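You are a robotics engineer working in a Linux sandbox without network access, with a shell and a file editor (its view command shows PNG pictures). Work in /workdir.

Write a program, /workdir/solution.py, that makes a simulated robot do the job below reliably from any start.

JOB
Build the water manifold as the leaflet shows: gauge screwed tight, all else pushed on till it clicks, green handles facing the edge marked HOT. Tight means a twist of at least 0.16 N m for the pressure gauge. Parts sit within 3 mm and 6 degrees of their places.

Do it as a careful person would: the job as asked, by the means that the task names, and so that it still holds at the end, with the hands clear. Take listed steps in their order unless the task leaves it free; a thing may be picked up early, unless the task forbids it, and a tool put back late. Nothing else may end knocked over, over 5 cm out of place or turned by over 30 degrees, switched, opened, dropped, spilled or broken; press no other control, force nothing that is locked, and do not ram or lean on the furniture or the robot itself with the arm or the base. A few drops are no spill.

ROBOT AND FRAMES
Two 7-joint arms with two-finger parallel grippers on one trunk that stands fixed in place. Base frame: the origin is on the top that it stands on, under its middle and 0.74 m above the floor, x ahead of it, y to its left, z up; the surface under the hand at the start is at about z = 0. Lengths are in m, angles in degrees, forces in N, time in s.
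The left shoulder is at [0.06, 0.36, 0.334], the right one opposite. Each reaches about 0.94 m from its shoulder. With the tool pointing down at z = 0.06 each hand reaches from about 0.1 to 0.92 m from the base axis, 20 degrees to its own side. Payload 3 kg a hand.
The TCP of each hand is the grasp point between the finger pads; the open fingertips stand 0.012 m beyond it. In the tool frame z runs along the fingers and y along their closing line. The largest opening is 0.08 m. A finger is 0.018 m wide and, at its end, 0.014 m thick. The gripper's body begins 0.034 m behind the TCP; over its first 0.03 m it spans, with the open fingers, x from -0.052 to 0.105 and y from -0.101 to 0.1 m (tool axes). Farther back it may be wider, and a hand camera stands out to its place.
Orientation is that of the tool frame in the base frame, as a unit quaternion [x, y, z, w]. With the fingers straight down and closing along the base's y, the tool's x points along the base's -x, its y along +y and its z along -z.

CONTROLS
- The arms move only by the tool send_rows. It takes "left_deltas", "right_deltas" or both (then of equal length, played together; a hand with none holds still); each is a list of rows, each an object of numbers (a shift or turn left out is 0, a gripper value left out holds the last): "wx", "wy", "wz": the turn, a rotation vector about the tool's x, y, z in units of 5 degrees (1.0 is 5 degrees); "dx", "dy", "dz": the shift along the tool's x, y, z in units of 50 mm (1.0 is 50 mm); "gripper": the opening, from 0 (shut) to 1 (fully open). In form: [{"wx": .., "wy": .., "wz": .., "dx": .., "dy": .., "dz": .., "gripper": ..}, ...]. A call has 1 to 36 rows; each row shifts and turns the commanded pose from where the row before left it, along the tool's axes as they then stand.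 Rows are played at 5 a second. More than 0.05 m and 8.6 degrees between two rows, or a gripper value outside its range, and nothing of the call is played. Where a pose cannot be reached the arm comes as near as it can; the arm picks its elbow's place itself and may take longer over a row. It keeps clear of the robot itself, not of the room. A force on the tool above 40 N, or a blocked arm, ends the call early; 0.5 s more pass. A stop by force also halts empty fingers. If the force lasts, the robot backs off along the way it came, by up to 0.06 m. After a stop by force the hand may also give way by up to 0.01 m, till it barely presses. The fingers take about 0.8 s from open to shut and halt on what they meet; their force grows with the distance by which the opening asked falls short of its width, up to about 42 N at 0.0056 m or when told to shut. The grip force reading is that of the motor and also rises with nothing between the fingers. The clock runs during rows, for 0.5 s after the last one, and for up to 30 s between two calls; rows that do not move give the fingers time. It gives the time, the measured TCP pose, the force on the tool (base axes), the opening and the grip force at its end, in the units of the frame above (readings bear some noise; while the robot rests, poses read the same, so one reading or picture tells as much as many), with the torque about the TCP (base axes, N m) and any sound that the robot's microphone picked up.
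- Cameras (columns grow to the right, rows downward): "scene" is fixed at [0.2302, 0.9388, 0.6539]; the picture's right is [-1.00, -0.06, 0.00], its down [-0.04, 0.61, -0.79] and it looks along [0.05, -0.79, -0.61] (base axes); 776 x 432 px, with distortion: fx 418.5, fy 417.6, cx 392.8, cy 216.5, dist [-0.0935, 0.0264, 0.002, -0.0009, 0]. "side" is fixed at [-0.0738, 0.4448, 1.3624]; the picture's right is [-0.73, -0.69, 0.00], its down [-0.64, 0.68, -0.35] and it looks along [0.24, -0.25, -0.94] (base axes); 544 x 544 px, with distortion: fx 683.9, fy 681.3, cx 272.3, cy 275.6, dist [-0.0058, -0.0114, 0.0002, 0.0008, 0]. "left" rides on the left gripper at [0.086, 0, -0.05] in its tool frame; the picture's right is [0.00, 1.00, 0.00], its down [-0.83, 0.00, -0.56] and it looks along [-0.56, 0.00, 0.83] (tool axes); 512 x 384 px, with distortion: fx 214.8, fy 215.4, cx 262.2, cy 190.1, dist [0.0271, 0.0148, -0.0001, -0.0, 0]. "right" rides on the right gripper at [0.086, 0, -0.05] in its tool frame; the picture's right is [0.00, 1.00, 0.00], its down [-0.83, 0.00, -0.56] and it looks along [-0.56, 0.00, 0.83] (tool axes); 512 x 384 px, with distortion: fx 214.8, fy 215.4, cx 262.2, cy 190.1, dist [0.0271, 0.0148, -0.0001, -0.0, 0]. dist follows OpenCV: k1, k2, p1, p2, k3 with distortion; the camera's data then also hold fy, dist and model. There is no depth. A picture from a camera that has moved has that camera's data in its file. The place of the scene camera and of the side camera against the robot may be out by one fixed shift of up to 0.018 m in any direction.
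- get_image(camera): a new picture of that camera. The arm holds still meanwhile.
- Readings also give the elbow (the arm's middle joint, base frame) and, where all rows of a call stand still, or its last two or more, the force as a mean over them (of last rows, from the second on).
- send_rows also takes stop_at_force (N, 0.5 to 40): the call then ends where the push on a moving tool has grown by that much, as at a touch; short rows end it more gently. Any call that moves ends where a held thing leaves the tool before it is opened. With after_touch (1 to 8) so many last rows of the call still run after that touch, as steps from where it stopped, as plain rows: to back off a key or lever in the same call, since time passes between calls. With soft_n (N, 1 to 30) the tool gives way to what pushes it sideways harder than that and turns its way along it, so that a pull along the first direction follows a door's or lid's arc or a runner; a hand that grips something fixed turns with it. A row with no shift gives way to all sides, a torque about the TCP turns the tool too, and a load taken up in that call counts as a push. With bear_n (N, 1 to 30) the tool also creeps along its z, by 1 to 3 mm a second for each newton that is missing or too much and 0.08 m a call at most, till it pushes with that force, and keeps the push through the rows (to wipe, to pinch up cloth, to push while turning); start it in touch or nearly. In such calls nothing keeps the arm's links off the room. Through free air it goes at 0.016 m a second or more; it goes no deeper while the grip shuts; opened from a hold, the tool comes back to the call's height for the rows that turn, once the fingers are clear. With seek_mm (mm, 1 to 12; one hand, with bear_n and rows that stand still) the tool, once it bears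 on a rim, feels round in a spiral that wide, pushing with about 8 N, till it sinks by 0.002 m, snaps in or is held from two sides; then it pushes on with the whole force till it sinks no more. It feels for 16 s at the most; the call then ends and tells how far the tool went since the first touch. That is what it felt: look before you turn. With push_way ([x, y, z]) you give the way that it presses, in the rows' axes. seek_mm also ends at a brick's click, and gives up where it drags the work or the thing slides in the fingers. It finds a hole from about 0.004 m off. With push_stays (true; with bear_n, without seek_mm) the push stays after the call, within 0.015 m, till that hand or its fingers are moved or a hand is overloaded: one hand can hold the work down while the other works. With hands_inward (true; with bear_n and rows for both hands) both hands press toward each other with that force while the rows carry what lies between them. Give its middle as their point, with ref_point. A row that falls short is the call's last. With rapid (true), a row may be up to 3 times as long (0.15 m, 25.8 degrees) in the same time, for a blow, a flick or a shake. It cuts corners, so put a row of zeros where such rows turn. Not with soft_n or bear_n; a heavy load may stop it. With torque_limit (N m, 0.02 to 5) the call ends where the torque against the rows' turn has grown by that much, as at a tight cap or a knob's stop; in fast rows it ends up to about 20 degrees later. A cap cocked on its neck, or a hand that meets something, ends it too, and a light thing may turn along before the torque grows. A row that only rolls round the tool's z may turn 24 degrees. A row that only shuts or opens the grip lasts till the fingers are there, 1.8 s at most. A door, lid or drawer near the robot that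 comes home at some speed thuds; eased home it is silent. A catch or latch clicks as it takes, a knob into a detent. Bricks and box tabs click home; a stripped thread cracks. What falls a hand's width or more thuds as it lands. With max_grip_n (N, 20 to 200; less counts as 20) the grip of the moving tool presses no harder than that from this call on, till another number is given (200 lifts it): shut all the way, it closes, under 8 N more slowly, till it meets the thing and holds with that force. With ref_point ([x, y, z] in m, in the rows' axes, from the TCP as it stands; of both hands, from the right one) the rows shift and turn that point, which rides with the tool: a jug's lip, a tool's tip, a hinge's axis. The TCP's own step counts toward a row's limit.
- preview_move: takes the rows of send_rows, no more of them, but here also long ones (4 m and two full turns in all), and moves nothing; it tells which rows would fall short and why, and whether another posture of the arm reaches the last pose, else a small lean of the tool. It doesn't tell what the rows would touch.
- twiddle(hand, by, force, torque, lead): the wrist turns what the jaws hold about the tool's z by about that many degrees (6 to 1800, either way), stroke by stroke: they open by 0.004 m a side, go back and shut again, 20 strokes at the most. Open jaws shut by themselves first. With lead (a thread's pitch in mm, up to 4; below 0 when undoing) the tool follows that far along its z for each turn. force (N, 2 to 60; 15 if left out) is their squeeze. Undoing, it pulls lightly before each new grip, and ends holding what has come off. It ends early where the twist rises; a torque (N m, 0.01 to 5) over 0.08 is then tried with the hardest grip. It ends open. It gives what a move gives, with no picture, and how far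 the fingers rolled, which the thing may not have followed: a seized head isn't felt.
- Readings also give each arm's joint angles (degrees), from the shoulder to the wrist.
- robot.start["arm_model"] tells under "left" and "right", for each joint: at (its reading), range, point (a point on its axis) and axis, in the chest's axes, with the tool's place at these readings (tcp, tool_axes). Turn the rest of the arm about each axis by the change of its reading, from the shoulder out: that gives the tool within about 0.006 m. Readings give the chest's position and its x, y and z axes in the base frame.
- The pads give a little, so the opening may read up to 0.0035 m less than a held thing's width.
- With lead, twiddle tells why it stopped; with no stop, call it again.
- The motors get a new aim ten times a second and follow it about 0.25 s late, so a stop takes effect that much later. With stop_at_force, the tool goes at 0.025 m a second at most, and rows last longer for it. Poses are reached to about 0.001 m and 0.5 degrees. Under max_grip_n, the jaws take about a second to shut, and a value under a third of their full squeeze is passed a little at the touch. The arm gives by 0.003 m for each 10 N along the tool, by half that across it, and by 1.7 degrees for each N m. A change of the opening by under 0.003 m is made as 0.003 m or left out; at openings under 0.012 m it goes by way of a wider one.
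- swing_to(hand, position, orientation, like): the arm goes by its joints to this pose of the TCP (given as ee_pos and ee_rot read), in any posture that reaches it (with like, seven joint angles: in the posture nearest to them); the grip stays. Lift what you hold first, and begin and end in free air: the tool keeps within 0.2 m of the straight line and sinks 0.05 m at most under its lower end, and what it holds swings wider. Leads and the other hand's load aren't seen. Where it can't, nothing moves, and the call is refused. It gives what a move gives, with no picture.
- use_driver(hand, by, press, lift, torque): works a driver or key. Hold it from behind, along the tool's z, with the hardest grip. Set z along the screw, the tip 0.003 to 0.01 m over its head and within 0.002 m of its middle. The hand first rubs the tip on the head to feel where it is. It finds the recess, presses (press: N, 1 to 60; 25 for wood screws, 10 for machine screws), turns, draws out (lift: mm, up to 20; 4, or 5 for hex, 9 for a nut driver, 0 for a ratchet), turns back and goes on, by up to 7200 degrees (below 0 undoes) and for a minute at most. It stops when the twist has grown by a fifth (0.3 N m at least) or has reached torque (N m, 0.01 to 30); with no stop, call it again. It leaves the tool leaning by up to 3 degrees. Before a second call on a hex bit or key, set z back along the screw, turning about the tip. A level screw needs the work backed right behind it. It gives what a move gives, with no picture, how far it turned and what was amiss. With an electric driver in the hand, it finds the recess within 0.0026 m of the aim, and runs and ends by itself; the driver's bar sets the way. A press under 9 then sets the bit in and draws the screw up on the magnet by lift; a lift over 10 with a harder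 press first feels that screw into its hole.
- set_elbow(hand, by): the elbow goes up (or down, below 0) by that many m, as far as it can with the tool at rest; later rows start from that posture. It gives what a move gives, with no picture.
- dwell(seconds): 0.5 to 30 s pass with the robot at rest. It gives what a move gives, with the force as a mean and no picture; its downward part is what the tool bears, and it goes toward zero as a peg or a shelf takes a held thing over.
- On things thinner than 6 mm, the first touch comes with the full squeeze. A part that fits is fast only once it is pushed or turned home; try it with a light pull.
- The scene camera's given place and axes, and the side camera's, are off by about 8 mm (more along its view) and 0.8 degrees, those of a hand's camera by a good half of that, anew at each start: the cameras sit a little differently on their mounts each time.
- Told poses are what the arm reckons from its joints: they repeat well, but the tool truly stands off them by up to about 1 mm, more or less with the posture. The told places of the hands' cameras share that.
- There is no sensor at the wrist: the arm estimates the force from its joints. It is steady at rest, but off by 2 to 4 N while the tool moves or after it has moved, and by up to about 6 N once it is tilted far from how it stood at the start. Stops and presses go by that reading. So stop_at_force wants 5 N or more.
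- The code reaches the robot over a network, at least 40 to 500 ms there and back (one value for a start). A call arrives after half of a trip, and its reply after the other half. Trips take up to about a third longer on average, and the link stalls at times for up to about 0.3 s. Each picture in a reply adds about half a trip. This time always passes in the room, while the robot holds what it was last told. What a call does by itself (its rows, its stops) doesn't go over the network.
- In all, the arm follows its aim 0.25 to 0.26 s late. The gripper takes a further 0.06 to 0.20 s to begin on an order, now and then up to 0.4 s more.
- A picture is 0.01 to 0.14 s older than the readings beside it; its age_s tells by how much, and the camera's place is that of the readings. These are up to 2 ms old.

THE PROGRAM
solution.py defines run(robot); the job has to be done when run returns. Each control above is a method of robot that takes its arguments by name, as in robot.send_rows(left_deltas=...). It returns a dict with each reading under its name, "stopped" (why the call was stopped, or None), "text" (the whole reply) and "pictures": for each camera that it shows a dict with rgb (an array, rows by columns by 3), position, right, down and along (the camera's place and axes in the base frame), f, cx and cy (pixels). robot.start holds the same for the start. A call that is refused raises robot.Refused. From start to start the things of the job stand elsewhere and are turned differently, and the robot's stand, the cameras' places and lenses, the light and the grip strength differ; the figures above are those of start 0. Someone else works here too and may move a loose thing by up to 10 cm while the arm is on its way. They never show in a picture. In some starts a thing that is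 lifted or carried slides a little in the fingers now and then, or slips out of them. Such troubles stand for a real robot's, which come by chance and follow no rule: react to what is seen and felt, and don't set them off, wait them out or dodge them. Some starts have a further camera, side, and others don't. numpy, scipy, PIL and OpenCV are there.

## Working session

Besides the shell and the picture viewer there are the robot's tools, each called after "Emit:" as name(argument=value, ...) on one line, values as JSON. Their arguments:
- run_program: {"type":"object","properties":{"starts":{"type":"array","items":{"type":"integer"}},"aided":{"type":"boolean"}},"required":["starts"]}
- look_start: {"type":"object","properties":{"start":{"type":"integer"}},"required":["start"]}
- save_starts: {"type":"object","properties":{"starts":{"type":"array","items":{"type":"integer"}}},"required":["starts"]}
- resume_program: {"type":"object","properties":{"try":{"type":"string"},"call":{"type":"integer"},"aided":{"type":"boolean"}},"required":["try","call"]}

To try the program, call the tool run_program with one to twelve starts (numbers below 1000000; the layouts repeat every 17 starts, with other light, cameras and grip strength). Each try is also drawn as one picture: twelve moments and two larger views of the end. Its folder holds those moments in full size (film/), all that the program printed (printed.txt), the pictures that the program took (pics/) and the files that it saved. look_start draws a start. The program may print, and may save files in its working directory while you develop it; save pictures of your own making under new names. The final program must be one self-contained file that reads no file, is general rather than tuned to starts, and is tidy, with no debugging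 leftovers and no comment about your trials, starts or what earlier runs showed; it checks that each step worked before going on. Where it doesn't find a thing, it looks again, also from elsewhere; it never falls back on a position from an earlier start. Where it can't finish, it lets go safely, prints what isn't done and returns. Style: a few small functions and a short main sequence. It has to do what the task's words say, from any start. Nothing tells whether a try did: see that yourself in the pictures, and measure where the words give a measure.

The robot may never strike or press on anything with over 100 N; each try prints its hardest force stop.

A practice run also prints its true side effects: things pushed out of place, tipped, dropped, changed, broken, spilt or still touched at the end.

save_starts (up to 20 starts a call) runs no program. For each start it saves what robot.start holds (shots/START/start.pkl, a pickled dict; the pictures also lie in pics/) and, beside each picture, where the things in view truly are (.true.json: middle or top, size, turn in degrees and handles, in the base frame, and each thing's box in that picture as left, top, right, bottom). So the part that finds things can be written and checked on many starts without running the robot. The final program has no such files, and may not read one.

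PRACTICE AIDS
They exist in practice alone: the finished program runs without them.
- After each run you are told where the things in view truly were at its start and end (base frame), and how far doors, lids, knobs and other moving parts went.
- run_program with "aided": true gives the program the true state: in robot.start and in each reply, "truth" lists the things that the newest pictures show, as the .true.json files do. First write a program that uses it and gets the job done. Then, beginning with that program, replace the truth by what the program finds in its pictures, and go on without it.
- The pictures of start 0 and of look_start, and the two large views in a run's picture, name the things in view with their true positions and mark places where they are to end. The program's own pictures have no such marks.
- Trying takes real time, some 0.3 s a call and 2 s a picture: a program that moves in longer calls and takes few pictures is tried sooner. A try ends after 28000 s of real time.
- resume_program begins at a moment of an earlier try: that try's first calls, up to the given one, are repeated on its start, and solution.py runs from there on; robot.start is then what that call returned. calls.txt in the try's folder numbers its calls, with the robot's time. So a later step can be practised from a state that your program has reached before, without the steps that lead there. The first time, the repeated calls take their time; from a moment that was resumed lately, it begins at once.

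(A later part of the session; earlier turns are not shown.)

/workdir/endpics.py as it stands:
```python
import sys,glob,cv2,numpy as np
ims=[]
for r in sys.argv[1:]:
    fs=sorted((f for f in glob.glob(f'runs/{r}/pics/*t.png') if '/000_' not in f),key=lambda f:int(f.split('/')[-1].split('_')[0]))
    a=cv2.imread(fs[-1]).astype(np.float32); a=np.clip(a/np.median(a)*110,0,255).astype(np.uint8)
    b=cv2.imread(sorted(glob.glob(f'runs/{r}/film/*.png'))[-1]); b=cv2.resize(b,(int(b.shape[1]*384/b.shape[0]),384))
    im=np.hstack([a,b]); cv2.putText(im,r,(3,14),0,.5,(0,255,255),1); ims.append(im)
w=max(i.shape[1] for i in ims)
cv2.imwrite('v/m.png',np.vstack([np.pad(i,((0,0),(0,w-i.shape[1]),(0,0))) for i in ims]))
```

```bash
cd /workdir && cat endfit.py | head -60; python endfit.py runs/046_start12{0,1,2,3,4,5} 2>&1 | tail -30; python endpics.py runs/046_start12{0,1,2,3,4,5}
```

```text
from ih5 import *
for r in sys.argv[1:]:
    d='runs/'+r;F=files(d)
    arms={h:types.SimpleNamespace(hand=h,mount_error=np.zeros(6),casts=[],load=None) for h in HANDS}
    for h in HANDS: arms[h].board=calibrate(arms[h],[shot(f,arms[h]) for f in F[:17] if hand_of(f)==h],level(A([.315,.19,0])),.002)
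    P=[shot(f,arms['left'],.03) for f in F[-32:] if hand_of(f)=='left'];o=[]
    for pl in (Place(GAUGE,'cold',6,depth=.01),Place(STOP,'cold',5),Place(STOP,'hot',3),Place(STOP,'hot',6)):
        home=pl.frame(arms['left'].board);zs=np.arange(-6,20,.5)/1e3
        Q=[p for p in P if likeness(pl.kind,A([shifted(home,z*UP) for z in zs]),[p],.001).max()>.25 and norm(p.camera[:3,3]-home[:3,3])<.3]
        s=likeness(pl.kind,A([shifted(home,z*UP) for z in zs]),Q)
        fr,sc=refine(pl.kind,shifted(home,zs[s.argmax()]*UP),Q,level(home[:3,3]),[.001,.001,.001,0,0,0])
        o.append(f'{pl.kind.name[-5:]} {pl.bar[0]}{pl.number} {((fr[:3,3]-home[:3,3])*1e3).round(1)} s{sc:.2f} n{len(Q)}')
    print(r,' | '.join(o),'| twiddles',open(d+'/calls.txt').read().count('twiddle'),flush=True)
Traceback (most recent call last):
  File "/workdir/endfit.py", line 5, in <module>
    for h in HANDS: arms[h].board=calibrate(arms[h],[shot(f,arms[h]) for f in F[:17] if hand_of(f)==h],level(A([.315,.19,0])),.002)
                                  ~~~~~~~~~^^^^^^^^^^^^^^^^^^^^^^^^^^^^^^^^^^^^^^^^^^^^^^^^^^^^^^^^^^^^^^^^^^^^^^^^^^^^^^^^^^^^^^^^
  File "<string>", line 453, in calibrate
dev.Trouble: the right camera does not see the spigotsTraceback (most recent call last):
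  File "/workdir/endpics.py", line 5, in <module>
    a=cv2.imread(fs[-1]).astype(np.float32); a=np.clip(a/np.median(a)*110,0,255).astype(np.uint8)
                 ~~^^^^
IndexError: list index out of range
```

Emit:
run_program(starts=[126,127,128,129,130,131])

```text
start 126: the program ran to its end; ended at 1057 s after 668 calls; force stops 0; side effects: none; picture: runs/047_start126/film.png
truly, at the start (base frame, m): copper hammer arrestor middle [0.235, -0.195, 0.053], turned -98.0 degrees; green-handled valve middle [0.096, 0.025, 0.03], turned -71.0 degrees; red pipe stub middle [0.23, 0.58, 0.05], turned -90.0 degrees; brass end stop middle [0.201, 0.446, 0.015], turned -130.0 degrees; green-handled valve middle [0.109, -0.105, 0.03], turned -117.0 degrees; red pipe stub middle [0.285, 0.53, 0.05], turned -90.0 degrees; green-handled valve middle [0.193, -0.052, 0.03], turned -121.0 degrees; red pipe stub middle [0.34, 0.58, 0.05], turned -90.0 degrees; brass end stop middle [0.26, 0.455, 0.015], turned -63.0 degrees; copper hammer arrestor middle [0.3, -0.195, 0.053], turned -98.0 degrees; green-handled valve middle [0.291, -0.058, 0.03], turned -77.0 degrees; blue pipe stub middle [0.23, 0.53, 0.05], turned -90.0 degrees; green-handled valve middle [0.392, -0.058, 0.03], turned -89.0 degrees; blue pipe stub middle [0.285, 0.58, 0.05], turned -90.0 degrees; green-handled valve middle [0.282, -0.12, 0.03], turned -68.0 degrees; blue pipe stub middle [0.34, 0.53, 0.05], turned -90.0 degrees
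truly, at the end (base frame, m): copper hammer arrestor middle [0.267, 0.335, 0.113], turned -113.0 degrees; green-handled valve middle [0.261, 0.103, 0.09], turned -91.0 degrees; red pipe stub middle [0.268, 0.103, 0.15], turned -135.0 degrees; brass end stop middle [0.267, 0.219, 0.075], turned 144.0 degrees; green-handled valve middle [0.357, 0.277, 0.09], turned -91.0 degrees; red pipe stub middle [0.267, 0.161, 0.15], turned -120.0 degrees; green-handled valve middle [0.357, 0.219, 0.09], turned -90.0 degrees; red pipe stub middle [0.267, 0.277, 0.15], turned -111.0 degrees; brass end stop middle [0.267, 0.045, 0.075], turned 177.0 degrees; copper hammer arrestor middle [0.363, 0.335, 0.113], turned -98.0 degrees; green-handled valve middle [0.357, 0.161, 0.09], turned -91.0 degrees; blue pipe stub middle [0.363, 0.161, 0.15], turned -135.0 degrees; green-handled valve middle [0.261, 0.161, 0.09], turned -89.0 degrees; blue pipe stub middle [0.363, 0.219, 0.15], turned -150.0 degrees; green-handled valve middle [0.261, 0.277, 0.09], turned -88.0 degrees; blue pipe stub middle [0.363, 0.277, 0.15], turned -150.0 degrees
Not done: nothing

start 127: the program ran to its end; ended at 1318 s after 750 calls; force stops 0; side effects: none; picture: runs/047_start127/film.png
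truly, at the start (base frame, m): copper hammer arrestor middle [0.235, -0.195, 0.053], turned -98.0 degrees; green-handled valve middle [0.091, 0.036, 0.03], turned -101.0 degrees; red pipe stub middle [0.23, 0.58, 0.05], turned -90.0 degrees; brass end stop middle [0.211, 0.462, 0.015], turned -95.0 degrees; green-handled valve middle [0.136, -0.058, 0.03], turned -55.0 degrees; red pipe stub middle [0.285, 0.53, 0.05], turned -90.0 degrees; green-handled valve middle [0.2, -0.082, 0.03], turned -88.0 degrees; red pipe stub middle [0.34, 0.58, 0.05], turned -90.0 degrees; brass end stop middle [0.267, 0.451, 0.015], turned -90.0 degrees; copper hammer arrestor middle [0.3, -0.195, 0.053], turned -98.0 degrees; green-handled valve middle [0.289, -0.123, 0.03], turned -71.0 degrees; blue pipe stub middle [0.23, 0.53, 0.05], turned -90.0 degrees; green-handled valve middle [0.47, -0.07, 0.03], turned -88.0 degrees; blue pipe stub middle [0.285, 0.58, 0.05], turned -90.0 degrees; green-handled valve middle [0.39, -0.116, 0.03], turned -66.0 degrees; blue pipe stub middle [0.34, 0.53, 0.05], turned -90.0 degrees
truly, at the end (base frame, m): copper hammer arrestor middle [0.267, 0.335, 0.113], turned -113.0 degrees; green-handled valve middle [0.261, 0.161, 0.09], turned -92.0 degrees; red pipe stub middle [0.267, 0.103, 0.15], turned -135.0 degrees; brass end stop middle [0.267, 0.219, 0.075], turned -91.0 degrees; green-handled valve middle [0.357, 0.161, 0.09], turned -92.0 degrees; red pipe stub middle [0.267, 0.162, 0.15], turned -120.0 degrees; green-handled valve middle [0.357, 0.219, 0.09], turned -89.0 degrees; red pipe stub middle [0.267, 0.277, 0.15], turned -130.0 degrees; brass end stop middle [0.267, 0.045, 0.075], turned 134.0 degrees; copper hammer arrestor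 middle [0.363, 0.335, 0.113], turned -98.0 degrees; green-handled valve middle [0.261, 0.277, 0.09], turned -91.0 degrees; blue pipe stub middle [0.362, 0.162, 0.15], turned -150.0 degrees; green-handled valve middle [0.261, 0.103, 0.09], turned -90.0 degrees; blue pipe stub middle [0.362, 0.219, 0.15], turned -150.0 degrees; green-handled valve middle [0.357, 0.277, 0.09], turned -91.0 degrees; blue pipe stub middle [0.362, 0.277, 0.15], turned -150.0 degrees
Setback: the valve slipped out of the right hand
Not done: nothing

start 128: the program ran to its end; ended at 1271 s after 678 calls; force stops 0; side effects: none; picture: runs/047_start128/film.png
truly, at the start (base frame, m): copper hammer arrestor middle [0.235, -0.195, 0.053], turned -98.0 degrees; green-handled valve middle [0.148, 0.034, 0.03], turned -92.0 degrees; red pipe stub middle [0.23, 0.58, 0.05], turned -90.0 degrees; brass end stop middle [0.222, 0.437, 0.015], turned -99.0 degrees; green-handled valve middle [0.203, -0.053, 0.03], turned -116.0 degrees; red pipe stub middle [0.285, 0.53, 0.05], turned -90.0 degrees; green-handled valve middle [0.289, -0.066, 0.03], turned -79.0 degrees; red pipe stub middle [0.34, 0.58, 0.05], turned -90.0 degrees; brass end stop middle [0.298, 0.436, 0.015], turned -75.0 degrees; copper hammer arrestor middle [0.3, -0.195, 0.053], turned -98.0 degrees; green-handled valve middle [0.276, -0.127, 0.03], turned -100.0 degrees; blue pipe stub middle [0.23, 0.53, 0.05], turned -90.0 degrees; green-handled valve middle [0.464, -0.022, 0.03], turned -125.0 degrees; blue pipe stub middle [0.285, 0.58, 0.05], turned -90.0 degrees; green-handled valve middle [0.442, -0.11, 0.03], turned -114.0 degrees; blue pipe stub middle [0.34, 0.53, 0.05], turned -90.0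 degrees
truly, at the end (base frame, m): copper hammer arrestor middle [0.267, 0.335, 0.113], turned -113.0 degrees; green-handled valve middle [0.357, 0.161, 0.09], turned -92.0 degrees; red pipe stub middle [0.267, 0.104, 0.15], turned -135.0 degrees; brass end stop middle [0.267, 0.045, 0.075], turned 157.0 degrees; green-handled valve middle [0.357, 0.219, 0.09], turned -90.0 degrees; red pipe stub middle [0.268, 0.161, 0.15], turned -120.0 degrees; green-handled valve middle [0.261, 0.161, 0.09], turned -91.0 degrees; red pipe stub middle [0.267, 0.277, 0.15], turned -120.0 degrees; brass end stop middle [0.267, 0.219, 0.075], turned -135.0 degrees; copper hammer arrestor middle [0.363, 0.335, 0.113], turned -98.0 degrees; green-handled valve middle [0.261, 0.103, 0.09], turned -88.0 degrees; blue pipe stub middle [0.363, 0.161, 0.15], turned -135.0 degrees; green-handled valve middle [0.261, 0.277, 0.09], turned -91.0 degrees; blue pipe stub middle [0.363, 0.22, 0.15], turned -150.0 degrees; green-handled valve middle [0.357, 0.277, 0.09], turned -91.0 degrees; blue pipe stub middle [0.363, 0.277, 0.15], turned -150.0 degrees
Setback: the end stop slipped out of the left hand
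Not done: nothing

start 129: the program ran to its end; ended at 1280 s after 677 calls; force stops 0; side effects: none; picture: runs/047_start129/film.png
truly, at the start (base frame, m): copper hammer arrestor middle [0.235, -0.195, 0.053], turned -98.0 degrees; green-handled valve middle [0.144, 0.079, 0.03], turned -97.0 degrees; red pipe stub middle [0.23, 0.58, 0.05], turned -90.0 degrees; brass end stop middle [0.16, 0.44, 0.015], turned -115.0 degrees; green-handled valve middle [0.198, -0.117, 0.03], turned -119.0 degrees; red pipe stub middle [0.285, 0.53, 0.05], turned -90.0 degrees; green-handled valve middle [0.425, -0.09, 0.03], turned -112.0 degrees; red pipe stub middle [0.34, 0.58, 0.05], turned -90.0 degrees; brass end stop middle [0.277, 0.476, 0.015], turned -85.0 degrees; copper hammer arrestor middle [0.3, -0.195, 0.053], turned -98.0 degrees; green-handled valve middle [0.263, -0.103, 0.03], turned -126.0 degrees; blue pipe stub middle [0.23, 0.53, 0.05], turned -90.0 degrees; green-handled valve middle [0.349, -0.063, 0.03], turned -103.0 degrees; blue pipe stub middle [0.285, 0.58, 0.05], turned -90.0 degrees; green-handled valve middle [0.346, -0.127, 0.03], turned -72.0 degrees; blue pipe stub middle [0.34, 0.53, 0.05], turned -90.0 degrees
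truly, at the end (base frame, m): copper hammer arrestor middle [0.267, 0.335, 0.113], turned -113.0 degrees; green-handled valve middle [0.357, 0.161, 0.09], turned -90.0 degrees; red pipe stub middle [0.268, 0.102, 0.15], turned -135.0 degrees; brass end stop middle [0.267, 0.219, 0.075], turned -12.0 degrees; green-handled valve middle [0.261, 0.161, 0.09], turned -92.0 degrees; red pipe stub middle [0.267, 0.161, 0.15], turned -120.0 degrees; green-handled valve middle [0.357, 0.277, 0.09], turned -89.0 degrees; red pipe stub middle [0.267, 0.277, 0.15], turned -130.0 degrees; brass end stop middle [0.267, 0.045, 0.075], turned 155.0 degrees; copper hammer arrestor middle [0.363, 0.335, 0.113], turned -99.0 degrees; green-handled valve middle [0.261, 0.103, 0.09], turned -92.0 degrees; blue pipe stub middle [0.363, 0.161, 0.15], turned -135.0 degrees; green-handled valve middle [0.357, 0.219, 0.09], turned -89.0 degrees; blue pipe stub middle [0.363, 0.219, 0.15], turned -150.0 degrees; green-handled valve middle [0.261, 0.277, 0.09], turned -89.0 degrees; blue pipe stub middle [0.363, 0.277, 0.15], turned -150.0 degrees
Not done: nothing

start 130: the program ran to its end; ended at 1253 s after 700 calls; force stops 0; side effects: none; picture: runs/047_start130/film.png
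truly, at the start (base frame, m): copper hammer arrestor middle [0.235, -0.195, 0.053], turned -98.0 degrees; green-handled valve middle [0.092, 0.02, 0.03], turned -95.0 degrees; red pipe stub middle [0.23, 0.58, 0.05], turned -90.0 degrees; brass end stop middle [0.193, 0.449, 0.015], turned -86.0 degrees; green-handled valve middle [0.187, -0.053, 0.03], turned -96.0 degrees; red pipe stub middle [0.285, 0.53, 0.05], turned -90.0 degrees; green-handled valve middle [0.286, -0.044, 0.03], turned -88.0 degrees; red pipe stub middle [0.34, 0.58, 0.05], turned -90.0 degrees; brass end stop middle [0.422, 0.427, 0.015], turned -97.0 degrees; copper hammer arrestor middle [0.3, -0.195, 0.053], turned -98.0 degrees; green-handled valve middle [0.242, -0.108, 0.03], turned -116.0 degrees; blue pipe stub middle [0.23, 0.53, 0.05], turned -90.0 degrees; green-handled valve middle [0.411, -0.066, 0.03], turned -56.0 degrees; blue pipe stub middle [0.285, 0.58, 0.05], turned -90.0 degrees; green-handled valve middle [0.316, -0.115, 0.03], turned -73.0 degrees; blue pipe stub middle [0.34, 0.53, 0.05], turned -90.0 degrees
truly, at the end (base frame, m): copper hammer arrestor middle [0.267, 0.335, 0.113], turned -113.0 degrees; green-handled valve middle [0.261, 0.277, 0.09], turned -89.0 degrees; red pipe stub middle [0.267, 0.103, 0.15], turned -135.0 degrees; brass end stop middle [0.267, 0.045, 0.075], turned 178.0 degrees; green-handled valve middle [0.357, 0.277, 0.09], turned -87.0 degrees; red pipe stub middle [0.266, 0.162, 0.15], turned -120.0 degrees; green-handled valve middle [0.261, 0.103, 0.09], turned -89.0 degrees; red pipe stub middle [0.267, 0.277, 0.15], turned -130.0 degrees; brass end stop middle [0.363, 0.103, 0.075], turned -142.0 degrees; copper hammer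 arrestor middle [0.363, 0.335, 0.113], turned -98.0 degrees; green-handled valve middle [0.261, 0.161, 0.09], turned -89.0 degrees; blue pipe stub middle [0.362, 0.161, 0.15], turned -135.0 degrees; green-handled valve middle [0.357, 0.219, 0.09], turned -89.0 degrees; blue pipe stub middle [0.363, 0.219, 0.15], turned -151.0 degrees; green-handled valve middle [0.357, 0.161, 0.09], turned -89.0 degrees; blue pipe stub middle [0.363, 0.277, 0.15], turned -150.0 degrees
Not done: nothing

start 131: the program ran to its end; ended at 1111 s after 354 calls; force stops 0; side effects: none; picture: runs/047_start131/film.png
truly, at the start (base frame, m): copper hammer arrestor middle [0.235, -0.195, 0.053], turned -98.0 degrees; green-handled valve middle [0.126, -0.051, 0.03], turned -126.0 degrees; red pipe stub middle [0.23, 0.58, 0.05], turned -90.0 degrees; brass end stop middle [0.211, 0.472, 0.015], turned -86.0 degrees; green-handled valve middle [0.2, -0.096, 0.03], turned -104.0 degrees; red pipe stub middle [0.285, 0.53, 0.05], turned -90.0 degrees; green-handled valve middle [0.263, -0.067, 0.03], turned -96.0 degrees; red pipe stub middle [0.34, 0.58, 0.05], turned -90.0 degrees; brass end stop middle [0.281, 0.437, 0.015], turned -62.0 degrees; copper hammer arrestor middle [0.3, -0.195, 0.053], turned -98.0 degrees; green-handled valve middle [0.263, -0.123, 0.03], turned -119.0 degrees; blue pipe stub middle [0.23, 0.53, 0.05], turned -90.0 degrees; green-handled valve middle [0.455, -0.075, 0.03], turned -122.0 degrees; blue pipe stub middle [0.285, 0.58, 0.05], turned -90.0 degrees; green-handled valve middle [0.351, -0.092, 0.03], turned -83.0 degrees; blue pipe stub middle [0.34, 0.53, 0.05], turned -90.0 degrees
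truly, at the end (base frame, m): copper hammer arrestor middle [0.235, -0.195, 0.053], turned -98.0 degrees; green-handled valve middle [0.126, -0.051, 0.03], turned -126.0 degrees; red pipe stub middle [0.23, 0.58, 0.05], turned -90.0 degrees; brass end stop middle [0.333, 0.173, 0.031], turned 179.0 degrees; green-handled valve middle [0.2, -0.096, 0.03], turned -104.0 degrees; red pipe stub middle [0.285, 0.53, 0.05], turned -90.0 degrees; green-handled valve middle [0.263, -0.067, 0.03], turned -96.0 degrees; red pipe stub middle [0.34, 0.581, 0.05], turned -80.0 degrees; brass end stop middle [0.267, 0.045, 0.075], turned 163.0 degrees; copper hammer arrestor middle [0.3, -0.195, 0.053], turned -98.0 degrees; green-handled valve middle [0.263, -0.123, 0.03], turned -119.0 degrees; blue pipe stub middle [0.23, 0.53, 0.05], turned -90.0 degrees; green-handled valve middle [0.455, -0.075, 0.03], turned -122.0 degrees; blue pipe stub middle [0.285, 0.58, 0.05], turned -90.0 degrees; green-handled valve middle [0.351, -0.092, 0.03], turned -83.0 degrees; blue pipe stub middle [0.34, 0.53, 0.05], turned -90.0 degrees
Setback: the gauge slipped out of the left hand
Setback: the end stop slipped out of the left hand
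Setback: the end stop is not where it was
Setback: the end stop is not where it was
Setback: the end stop is not where it was
Setback: the end stop is not where it was
Setback: the end stop is not where it was
Setback: the end stop is not where it was
Not done: end stop on hot port 3, valve on cold port 2, valve on cold port 3, valve on cold port 4, valve on hot port 2, valve on hot port 4, valve on hot port 5, arrestor on cold port 1, arrestor on hot port 1, blue stub on cold port 2, blue stub on cold port 3, blue stub on cold port 4, red stub on hot port 2, red stub on hot port 4, red stub on hot port 5
```

```bash
cd /workdir && python endfit.py 046_start12{0,1,2,3,4,5} 047_start12{6,7,8,9} 047_start130 2>&1 | tail -30; python endpics.py 046_start12{0,1,2,3,4,5} 047_start12{6,7,8,9} 047_start130
```

```text
046_start120 gauge c6 [0.4 0.2 0.3] s0.55 n2 |  stop c5 [-0.  -0.3  0.9] s0.41 n3 |  stop h3 [-0.6 -0.4  1.4] s0.32 n10 |  stop h6 [-0.6  0.   1.1] s0.33 n5 | twiddles 2
046_start121 gauge c6 [ 0.5 -0.1 -0.8] s0.55 n5 |  stop c5 [-0.5  0.9  1.1] s0.36 n5 |  stop h3 [-0.2 -0.1  1.9] s0.35 n8 |  stop h6 [-0.3  0.1  0.5] s0.34 n4 | twiddles 2
046_start122 gauge c6 [-0.5 -0.1 -0.6] s0.50 n3 |  stop c5 [-0.3 -0.1  1.3] s0.38 n5 |  stop h3 [-0.1 -0.   1.2] s0.32 n10 |  stop h6 [-0.4 -0.4  0.7] s0.31 n5 | twiddles 2
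046_start123 gauge c6 [ 0.7  0.2 -0.3] s0.54 n6 |  stop c5 [0.1 0.5 1.1] s0.33 n7 |  stop h3 [-0.2 -0.4  1.8] s0.31 n12 |  stop h6 [ 0.1 -0.3 -0.1] s0.32 n6 | twiddles 2
046_start124 gauge c6 [-0.2  0.6 -0.3] s0.58 n6 |  stop c5 [-0.4  0.4  1.2] s0.35 n8 |  stop h3 [-0.5 -0.1  1.5] s0.32 n12 |  stop h6 [-0.4 -0.  -0.4] s0.34 n7 | twiddles 2
046_start125 gauge c6 [ 0.4 -1.6 -2.9] s0.59 n1 |  stop c5 [-0.4  0.   2.1] s0.40 n2 |  stop h3 [-0.5 -0.1  1.4] s0.33 n7 |  stop h6 [-0.5  0.1  2.3] s0.34 n3 | twiddles 2
047_start126 gauge c6 [ 0.5 -1.4 -2.6] s0.60 n1 |  stop c5 [-0.1 -0.   1.3] s0.37 n4 |  stop h3 [-0.2  0.2  1.3] s0.32 n8 |  stop h6 [0.  0.7 2.7] s0.34 n4 | twiddles 2
047_start127 gauge c6 [-0.3 -1.4 -2.5] s0.63 n4 |  stop c5 [-0.4  1.1  2.5] s0.35 n5 |  stop h3 [-0.3 -0.   1.4] s0.34 n8 |  stop h6 [-0.4  0.1  0.5] s0.34 n5 | twiddles 2
047_start128 gauge c6 [-0.5 -1.5 -2.7] s0.59 n4 |  stop c5 [-0.8  0.7  1. ] s0.32 n6 |  stop h3 [-0.9 -0.   1.3] s0.33 n9 |  stop h6 [-0.5  0.6  1.2] s0.33 n4 | twiddles 2
047_start129 gauge c6 [ 0.6 -1.  -3.2] s0.54 n4 |  stop c5 [-0.5  0.2  1.1] s0.40 n3 |  stop h3 [-0.3 -0.4  1.4] s0.32 n11 |  stop h6 [-0.3  0.1  0.5] s0.31 n7 | twiddles 2
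047_start130 gauge c6 [ 0.8 -1.2 -2.9] s0.59 n3 |  stop c5 [ 0.1 -0.2  1. ] s0.37 n3 |  stop h3 [-0.6 -0.1  1.4] s0.31 n11 |  stop h6 [-0.3  0.3  0.7] s0.29 n7 | twiddles 2
```

View /workdir/runs/047_start131/film.png

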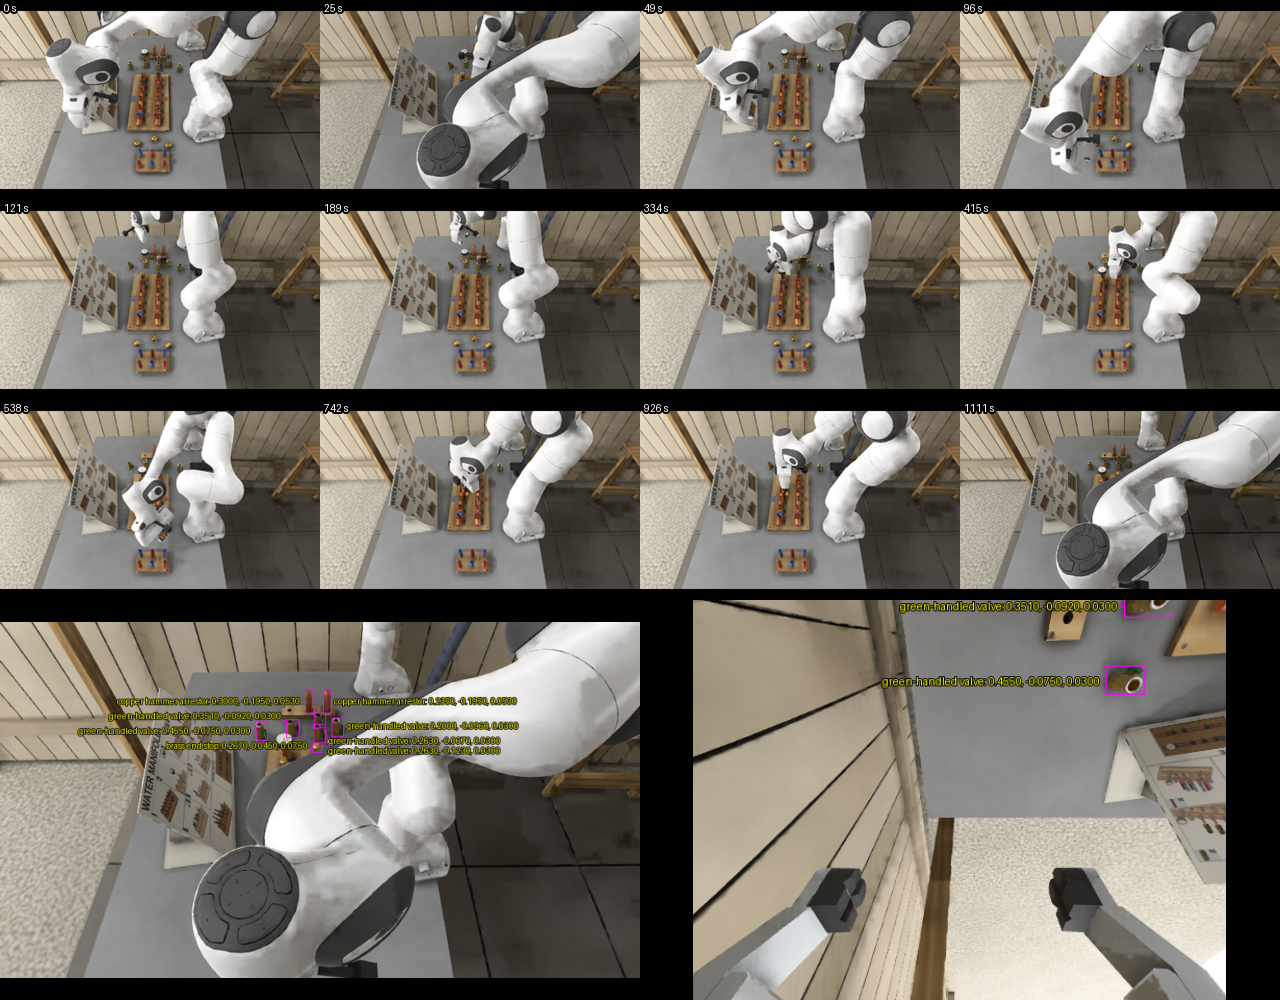

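```bash
cd /workdir && cut -c1-170 runs/047_start131/calls.txt | sed -n 95,360p | awk '{print}' | cut -c1-110 | head -270; ls runs/047_start131/pics | tail -90 | grep png | tr '\n' ' '
```

```text
95 202.7 s swing_to
96 204.6 s swing_to
97 205.8 s swing_to
98 207.0 s swing_to
99 207.2 s get_image
100 209.0 s send_rows
101 210.6 s send_rows
102 227.7 s send_rows
103 271.8 s twiddle
104 334.2 s twiddle
105 335.3 s send_rows
106 337.5 s send_rows
107 340.1 s send_rows
108 341.7 s swing_to
109 343.2 s swing_to
110 344.4 s swing_to
111 344.5 s get_image
112 345.6 s send_rows
113 349.0 s send_rows
114 350.8 s send_rows
115 354.2 s send_rows
116 355.6 s swing_to
117 356.7 s swing_to
118 357.9 s swing_to
119 359.1 s swing_to
120 361.1 s swing_to
121 362.3 s swing_to
122 363.5 s swing_to
123 363.6 s get_image
124 365.4 s send_rows
125 366.7 s send_rows
126 367.9 s send_rows
127 369.0 s send_rows
128 370.0 s send_rows
129 371.5 s send_rows
130 372.5 s send_rows
131 373.6 s send_rows
132 374.4 s send_rows
133 375.9 s send_rows
134 378.6 s send_rows
135 380.7 s send_rows
136 382.9 s swing_to
137 385.4 s swing_to
138 387.0 s swing_to
139 388.7 s swing_to
140 388.9 s get_image
141 389.9 s send_rows
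142 393.4 s send_rows
143 394.4 s send_rows
144 398.0 s send_rows
145 399.6 s swing_to
146 400.9 s swing_to
147 402.7 s swing_to
148 403.8 s swing_to
149 405.0 s swing_to
150 406.2 s swing_to
151 407.3 s swing_to
152 409.2 s swing_to
153 410.4 s swing_to
154 411.6 s swing_to
155 412.8 s swing_to
156 413.0 s get_image
157 414.8 s send_rows
158 416.0 s send_rows
159 417.3 s send_rows
160 418.5 s send_rows
161 420.0 s send_rows
162 421.4 s send_rows
163 422.3 s send_rows
164 423.8 s send_rows
165 426.4 s send_rows
166 457.4 s send_rows
167 459.1 s swing_to
168 460.8 s swing_to
169 463.1 s swing_to
170 463.3 s get_image
171 465.1 s send_rows
172 467.9 s send_rows
173 469.0 s send_rows
174 471.8 s send_rows
175 474.2 s swing_to
176 475.8 s swing_to
177 476.9 s swing_to
178 478.1 s swing_to
179 479.4 s swing_to
180 480.4 s swing_to
181 481.5 s swing_to
182 482.5 s swing_to
183 483.5 s swing_to
184 483.6 s get_image
185 486.6 s send_rows
186 489.6 s send_rows
187 490.5 s send_rows
188 493.2 s send_rows
189 493.4 s get_image
190 494.9 s swing_to
191 496.5 s swing_to
192 498.0 s swing_to
193 498.1 s get_image
194 500.7 s swing_to
195 502.2 s swing_to
196 503.6 s swing_to
197 505.2 s swing_to
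198 506.8 s swing_to
199 506.9 s get_image
200 509.1 s send_rows
201 512.7 s send_rows
202 513.7 s send_rows
203 517.2 s send_rows
204 517.3 s get_image
205 519.0 s send_rows
206 522.1 s swing_to
207 523.9 s swing_to
208 525.8 s swing_to
209 527.5 s swing_to
210 528.7 s swing_to
211 528.9 s get_image
212 529.9 s send_rows
213 533.4 s send_rows
214 534.6 s send_rows
215 538.0 s send_rows
216 540.0 s swing_to
217 541.4 s swing_to
218 542.5 s swing_to
219 543.5 s swing_to
220 544.6 s swing_to
221 545.7 s swing_to
222 546.8 s swing_to
223 548.0 s swing_to
224 549.0 s swing_to
225 550.2 s swing_to
226 551.3 s swing_to
227 552.3 s swing_to
228 553.3 s swing_to
229 554.4 s swing_to
230 555.5 s swing_to
231 556.7 s swing_to
232 559.5 s swing_to
233 559.6 s get_image
234 561.7 s swing_to
235 561.9 s get_image
236 564.2 s swing_to
237 566.4 s swing_to
238 568.6 s swing_to
239 568.7 s get_image
240 601.0 s swing_to
241 603.1 s swing_to
242 605.3 s swing_to
243 607.5 s swing_to
244 607.6 s get_image
245 609.9 s swing_to
246 611.9 s swing_to
247 612.1 s get_image
248 614.5 s swing_to
249 616.8 s swing_to
250 619.1 s swing_to
251 619.3 s get_image
252 651.1 s swing_to
253 652.8 s swing_to
254 653.0 s get_image
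255 655.3 s swing_to
256 657.4 s swing_to
257 657.6 s get_image
258 660.1 s swing_to
259 662.3 s swing_to
260 664.6 s swing_to
261 664.8 s get_image
262 696.7 s swing_to
263 698.5 s swing_to
264 698.6 s get_image
265 700.9 s swing_to
266 702.9 s swing_to
267 703.1 s get_image
268 705.6 s swing_to
269 707.9 s swing_to
270 710.1 s swing_to
271 710.3 s get_image
272 742.1 s swing_to
273 743.9 s swing_to
274 744.0 s get_image
275 746.4 s swing_to
276 748.5 s swing_to
277 748.6 s get_image
278 751.1 s swing_to
279 753.4 s swing_to
280 755.6 s swing_to
281 755.8 s get_image
282 787.6 s swing_to
283 789.4 s swing_to
284 789.6 s get_image
285 791.8 s swing_to
286 793.9 s swing_to
287 794.0 s get_image
288 796.5 s swing_to
289 798.8 s swing_to
290 801.0 s swing_to
291 801.2 s get_image
292 833.0 s swing_to
293 834.6 s swing_to
294 834.8 s get_image
295 837.1 s swing_to
296 839.3 s swing_to
297 839.4 s get_image
298 841.6 s swing_to
299 843.6 s swing_to
300 843.8 s get_image
301 876.2 s swing_to
302 878.6 s swing_to
303 881.1 s swing_to
304 881.2 s get_image
305 883.5 s swing_to
306 885.5 s swing_to
307 885.7 s get_image
308 888.1 s swing_to
309 890.4 s swing_to
310 892.7 s swing_to
311 892.9 s get_image
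312 924.6 s swing_to
313 926.4 s swing_to
314 926.5 s get_image
315 929.0 s swing_to
316 931.1 s swing_to
317 931.2 s get_image
318 933.7 s swing_to
319 936.0 s swing_to
320 938.3 s swing_to
321 938.4 s get_image
322 970.2 s swing_to
323 972.0 s swing_to
324 972.1 s get_image
325 974.4 s swing_to
326 976.4 s swing_to
327 976.5 s get_image
328 979.0 s swing_to
329 981.3 s swing_to
330 983.5 s swing_to
331 983.7 s get_image
332 1015.5 s swing_to
333 1017.3 s swing_to
334 1017.5 s get_image
335 1019.8 s swing_to
336 1021.9 s swing_to
337 1022.1 s get_image
338 1024.5 s swing_to
339 1026.8 s swing_to
340 1029.1 s swing_to
341 1029.2 s get_image
342 1061.1 s swing_to
343 1062.9 s swing_to
344 1063.0 s get_image
345 1065.2 s swing_to
346 1067.3 s swing_to
347 1067.5 s get_image
348 1069.9 s swing_to
349 1072.2 s swing_to
350 1074.5 s swing_to
351 1074.7 s get_image
352 1106.7 s swing_to
353 1108.7 s swing_to
354 1110.8 s swing_to
167_left.png 184_left.png 200_left.png 215_left.png 220_left.png 224_left.png 230_left.png 236_left.png 243_left.png 266_left.png 268_left.png 273_left.png 279_left.png 282_left.png 286_left.png 290_left.png 293_left.png 297_left.png 301_left.png 304_left.png 308_left.png 312_left.png 315_left.png 319_left.png 323_left.png 326_left.png 330_left.png 334_left.png 337_left.png 340_left.png 345_left.png 348_left.png 352_left.png 356_left.png 359_left.png 363_left.png 366_left.png 370_left.png 374_left.png 377_left.png 380_left.png 385_left.png 388_left.png 391_left.png 395_left.png 
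```

```bash
cd /workdir && cat mont.py | head -20; cat ih5.py; cat dev.py; python - <<'E'
import cv2,numpy as np
fs=['266','268','273','279','282','286']
ims=[cv2.imread(f'runs/047_start131/pics/{f}_left.png') for f in fs]
cv2.imwrite('v/a.png',np.vstack([np.hstack(ims[:3]),np.hstack(ims[3:])]))
E
```

```text
import sys,cv2,numpy as np
out=sys.argv[1]; cols=int(sys.argv[2]); sc=float(sys.argv[3]); fs=sys.argv[4:]
ims=[cv2.imread(f) for f in fs]
ims=[cv2.resize(i,None,fx=sc,fy=sc,interpolation=cv2.INTER_AREA if sc<1 else cv2.INTER_CUBIC) for i in ims]
h=max(i.shape[0] for i in ims); w=max(i.shape[1] for i in ims)
rows=(len(ims)+cols-1)//cols
M=np.zeros((rows*h,cols*w,3),np.uint8)
for k,(i,f) in enumerate(zip(ims,fs)):
    r,c=divmod(k,cols); M[r*h:r*h+i.shape[0],c*w:c*w+i.shape[1]]=i
    cv2.putText(M,f[-28:],(c*w+3,r*h+12),0,0.4,(0,255,255),1)
cv2.imwrite(out,M)
from dev import *
import dev,re,sys,collections,os
def note(*a,**k):pass
dev.note=note
MOUNT=pose([.0864,0,-.0505],np.transpose([[0,1,0],[-.827,0,-.562],[-.562,0,.827]]))
def files(d):return sorted((f for f in glob.glob(d+'/pics/*t.png') if '/000_' not in f),key=lambda f:int(f.split('/')[-1].split('_')[0]))
def meta(f):
    j=json.load(open(f[:-4]+'.json'));return j,pose(j['position'],np.transpose([j['right'],j['down'],j['along']]))@inverse(MOUNT)
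def shot(f,a,opening=.08):
    j,a.tool=meta(f);a.opening=opening;p=Picture(dict(j,rgb=cv2.imread(f)[:,:,::-1]),a);p.name=f;return p
def hand_of(f):return f[:-4].split('_')[-1]
def calibrated(d):
    cache=pickle.load(open('cal5.pkl','rb')) if os.path.exists('cal5.pkl') else {}
    if d not in cache:
        L=open(d+'/log.txt').read().split('\n');F=files(d)
        ns=next(int(m[2]) for l in L[next((i for i,l in enumerate(L) if 'stock' in l or 'hover' in l))::-1] if (m:=re.match(r'(\d+) pic (\d+)',l)))
        arms={h:types.SimpleNamespace(hand=h,mount_error=np.zeros(6),casts=[],load=None) for h in HANDS}
        for h in HANDS:
            arms[h].board=calibrate(arms[h],[shot(f,arms[h]) for f in F[:ns] if hand_of(f)==h],level(A([.315,.19,0])),1 if h=='right' else .002)
        cache[d]=arms;pickle.dump(cache,open('cal5.pkl','wb'))
    return cache[d]
def build():
  D=[]
  for d in sorted(glob.glob('runs/02[5-9]_*')+glob.glob('runs/0[3-9]*')):
    try:S={n:T for n,_,T in pickle.load(open(d+'/truth.pkl','rb'))}
    except Exception:continue
    L=open(d+'/log.txt').read().split('\n');F=files(d)
    try:arms=calibrated(d)
    except Trouble as t:print(d,t);continue
    hold=None
    for l in L:
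        if m:=re.match(r'(\d+) pic (\d+)',l):call,f=int(m[1]),F[int(m[2])-1];T=meta(f)[1]
        if m:=re.match(r'## hover (.*?) [\d.]+ \[.*\| est \[(.*?)\] (\S+)',l):
            kind=next(k for k in KINDS if k.name==m[1]);foot=A(m[2].split(),float)/1e3;R=T[:3,:3];yaw=float(m[3])-90;hold=None
        if m:=re.match(r'\d+ send . +g0.00 t\d+ \[(.*?)\].* w (\S+)',l):
            tool=pose(A(m[1].split(),float)/1e3,R);w=float(m[2])
            hold=inverse(tool)@level(foot,yaw) if abs(foot[2])<1e-4 else None
            if hold is not None:hold[1,3]=0
        if l.startswith('## load') and 'TRUE' in l and hold is not None:
            t=min((t for t in S[call] if all(x in t['name'] for x in kind.name.split())),key=lambda t:norm(A(t['centre'])-T[:3,3]),default=None)
            if t is None:continue
            c=placed(inverse(T),t['centre']);up=T[2,:3];angs=np.arange(-40,40,.25)
            cands=[turn([0,1,0],a)@hold[:3,:3] for a in angs]
            off=A([.0055*bool(kind.handle),0,kind.length/2])
            sc=[abs(angle_between(r[:,2],up)-t['tilt'])+ 300*abs(np.cross(c-r[:,0]*off[0],r[:,2])[1])*(kind.length>.08) for r in cands]
            r=cands[int(np.argmin(A(sc)+.02*np.abs(angs)))];a=arms[hand_of(f)]
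            D.append(dict(name=f,kind=kind.name,hold=hold,true=pose(c-r@off,r),w=w,err=a.mount_error.copy(),tool=T,cast=np.median(a.casts,0)))
    print(d,len(D),flush=True)
  pickle.dump(D,open('inhand5.pkl','wb'))
def pic(x):
    return shot(x['name'],types.SimpleNamespace(hand='',mount_error=x['err'],casts=[x['cast']]*5,load=None),x['w'])
if __name__=='__main__':build()
import glob
exec(''.join(open(f).read() for f in sorted(glob.glob('/workdir/src/[0-8]*.py'))))
np.set_printoptions(suppress=True,linewidth=200,precision=3)
A=np.array
import json,types,pickle,time
MOUNT=None
def load_run(d,skip0=True):
    global MOUNT
    st=pickle.load(open('/workdir/shots/0/start.pkl','rb'));p=st['pictures']['right']
    MOUNT=pose([.0864,0,-.0505],np.transpose([[0,1,0],[-.827,0,-.562],[-.562,0,.827]]))
    arms={h:types.SimpleNamespace(hand=h,mount_error=np.zeros(6),casts=[],opening=.08,tool=None,load=None) for h in HANDS};P=[]
    for f in sorted(glob.glob(d+'/pics/*t.png')):
        if skip0 and '/000_' in f:continue
        j=json.load(open(f[:-4]+'.json'));j['rgb']=cv2.imread(f)[:,:,::-1];a=arms[f[:-4].split('_')[-1]]
        a.tool=pose(j['position'],np.transpose([j['right'],j['down'],j['along']]))@np.linalg.inv(MOUNT)
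        P.append(Picture(j,a));P[-1].name=f
    return arms,P
def show(ims,cols,name='a',sc=1):
    ims=[np.dstack([i]*3)*255 if i.ndim==2 else (i[...,::-1]*118 if i.dtype!=np.uint8 else i) for i in ims]
    h=max(i.shape[0] for i in ims)+1;w=max(i.shape[1] for i in ims)+1;M=np.zeros((h*((len(ims)+cols-1)//cols),w*cols,3),'u1')
    for k,i in enumerate(ims):r,c=divmod(k,cols);M[r*h:r*h+i.shape[0],c*w:c*w+i.shape[1]]=i.clip(0,255)
    cv2.imwrite(f'/workdir/v/{name}.png',cv2.resize(M,None,fx=sc,fy=sc,interpolation=cv2.INTER_AREA if sc<1 else cv2.INTER_NEAREST))
def truth(s):
    import fake;return fake.Fake(s%17,globals()).start['truth']
def overlay(p,lines,centre,half=60,sc=4,dots=()):
    c=p.project(centre).round().astype(int);M=np.float32([[sc,0,-(c[0]-half)*sc],[0,sc,-(c[1]-half)*sc]])
    im=cv2.warpAffine((p.rgb[...,::-1]*118).clip(0,255).astype('u1'),M,(2*half*sc,2*half*sc),flags=cv2.INTER_CUBIC)
    for l in lines:
        u=(p.project(l)-c+half)*sc
        if np.abs(u).max()<9000:cv2.polylines(im,[(u*16).astype(np.int32)],False,(255,255,0),1,cv2.LINE_AA,4)
    for d,col in dots:
        for u in ((p.project(d)-c+half)*sc).reshape(-1,2):cv2.circle(im,tuple(int(x) for x in u.clip(-99,9999)),1,col,-1)
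    return im
def circ(F,z,r):
    t=np.linspace(0,2*np.pi,50);return placed(F,np.c_[r*np.cos(t),r*np.sin(t),z+0*t])
E11=np.r_[A([9.06,.81,8.54])/1e3,np.radians([.21,-.02,.3])]
```

View /workdir/v/a.png

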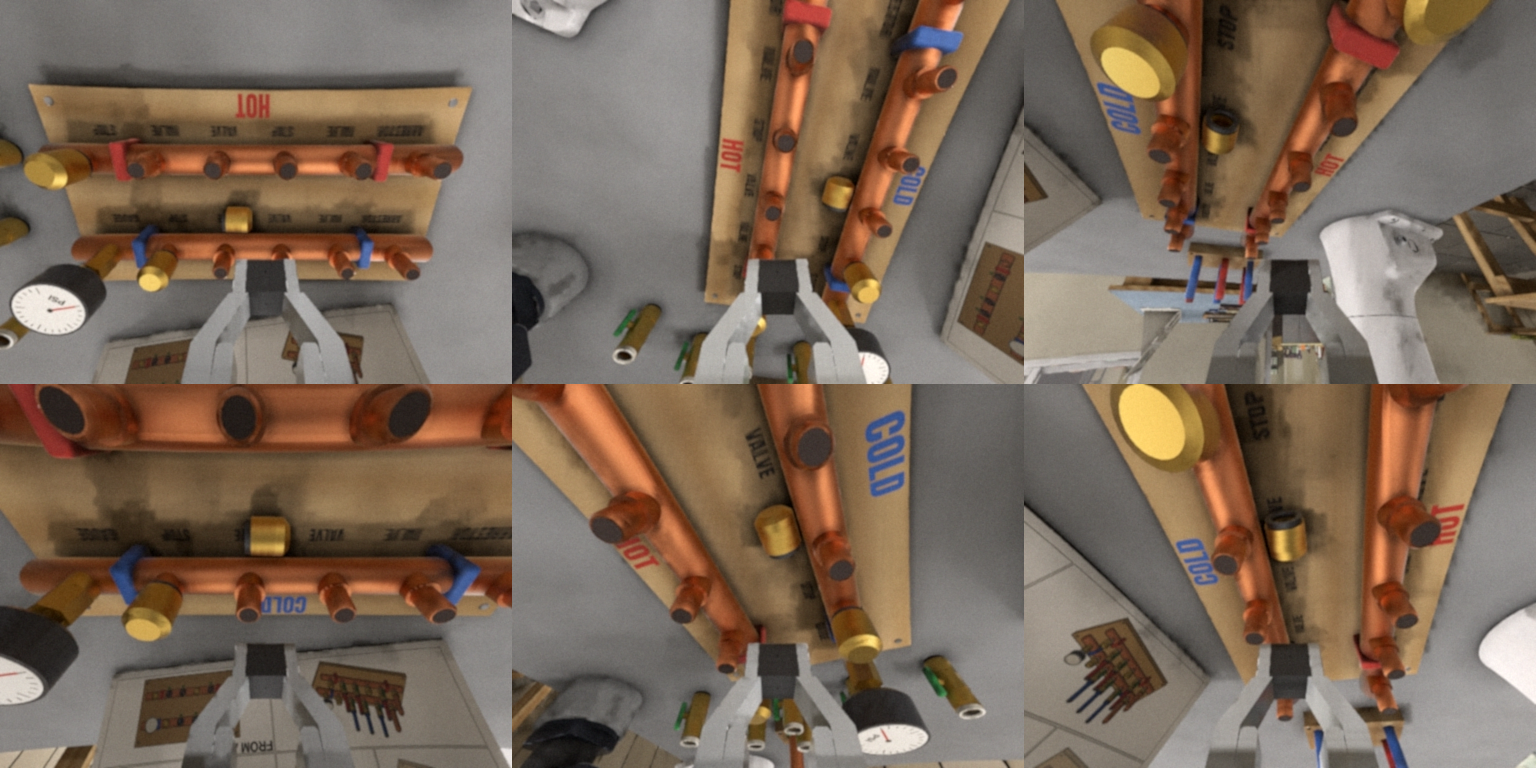

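View /workdir/v/m.png

```text
read_image /workdir/v/m.png failed: ret.returncode=1, ret.stderr=b'convert: the picture is 1126x4224 pixels; each side may be at most 4096\n'
```

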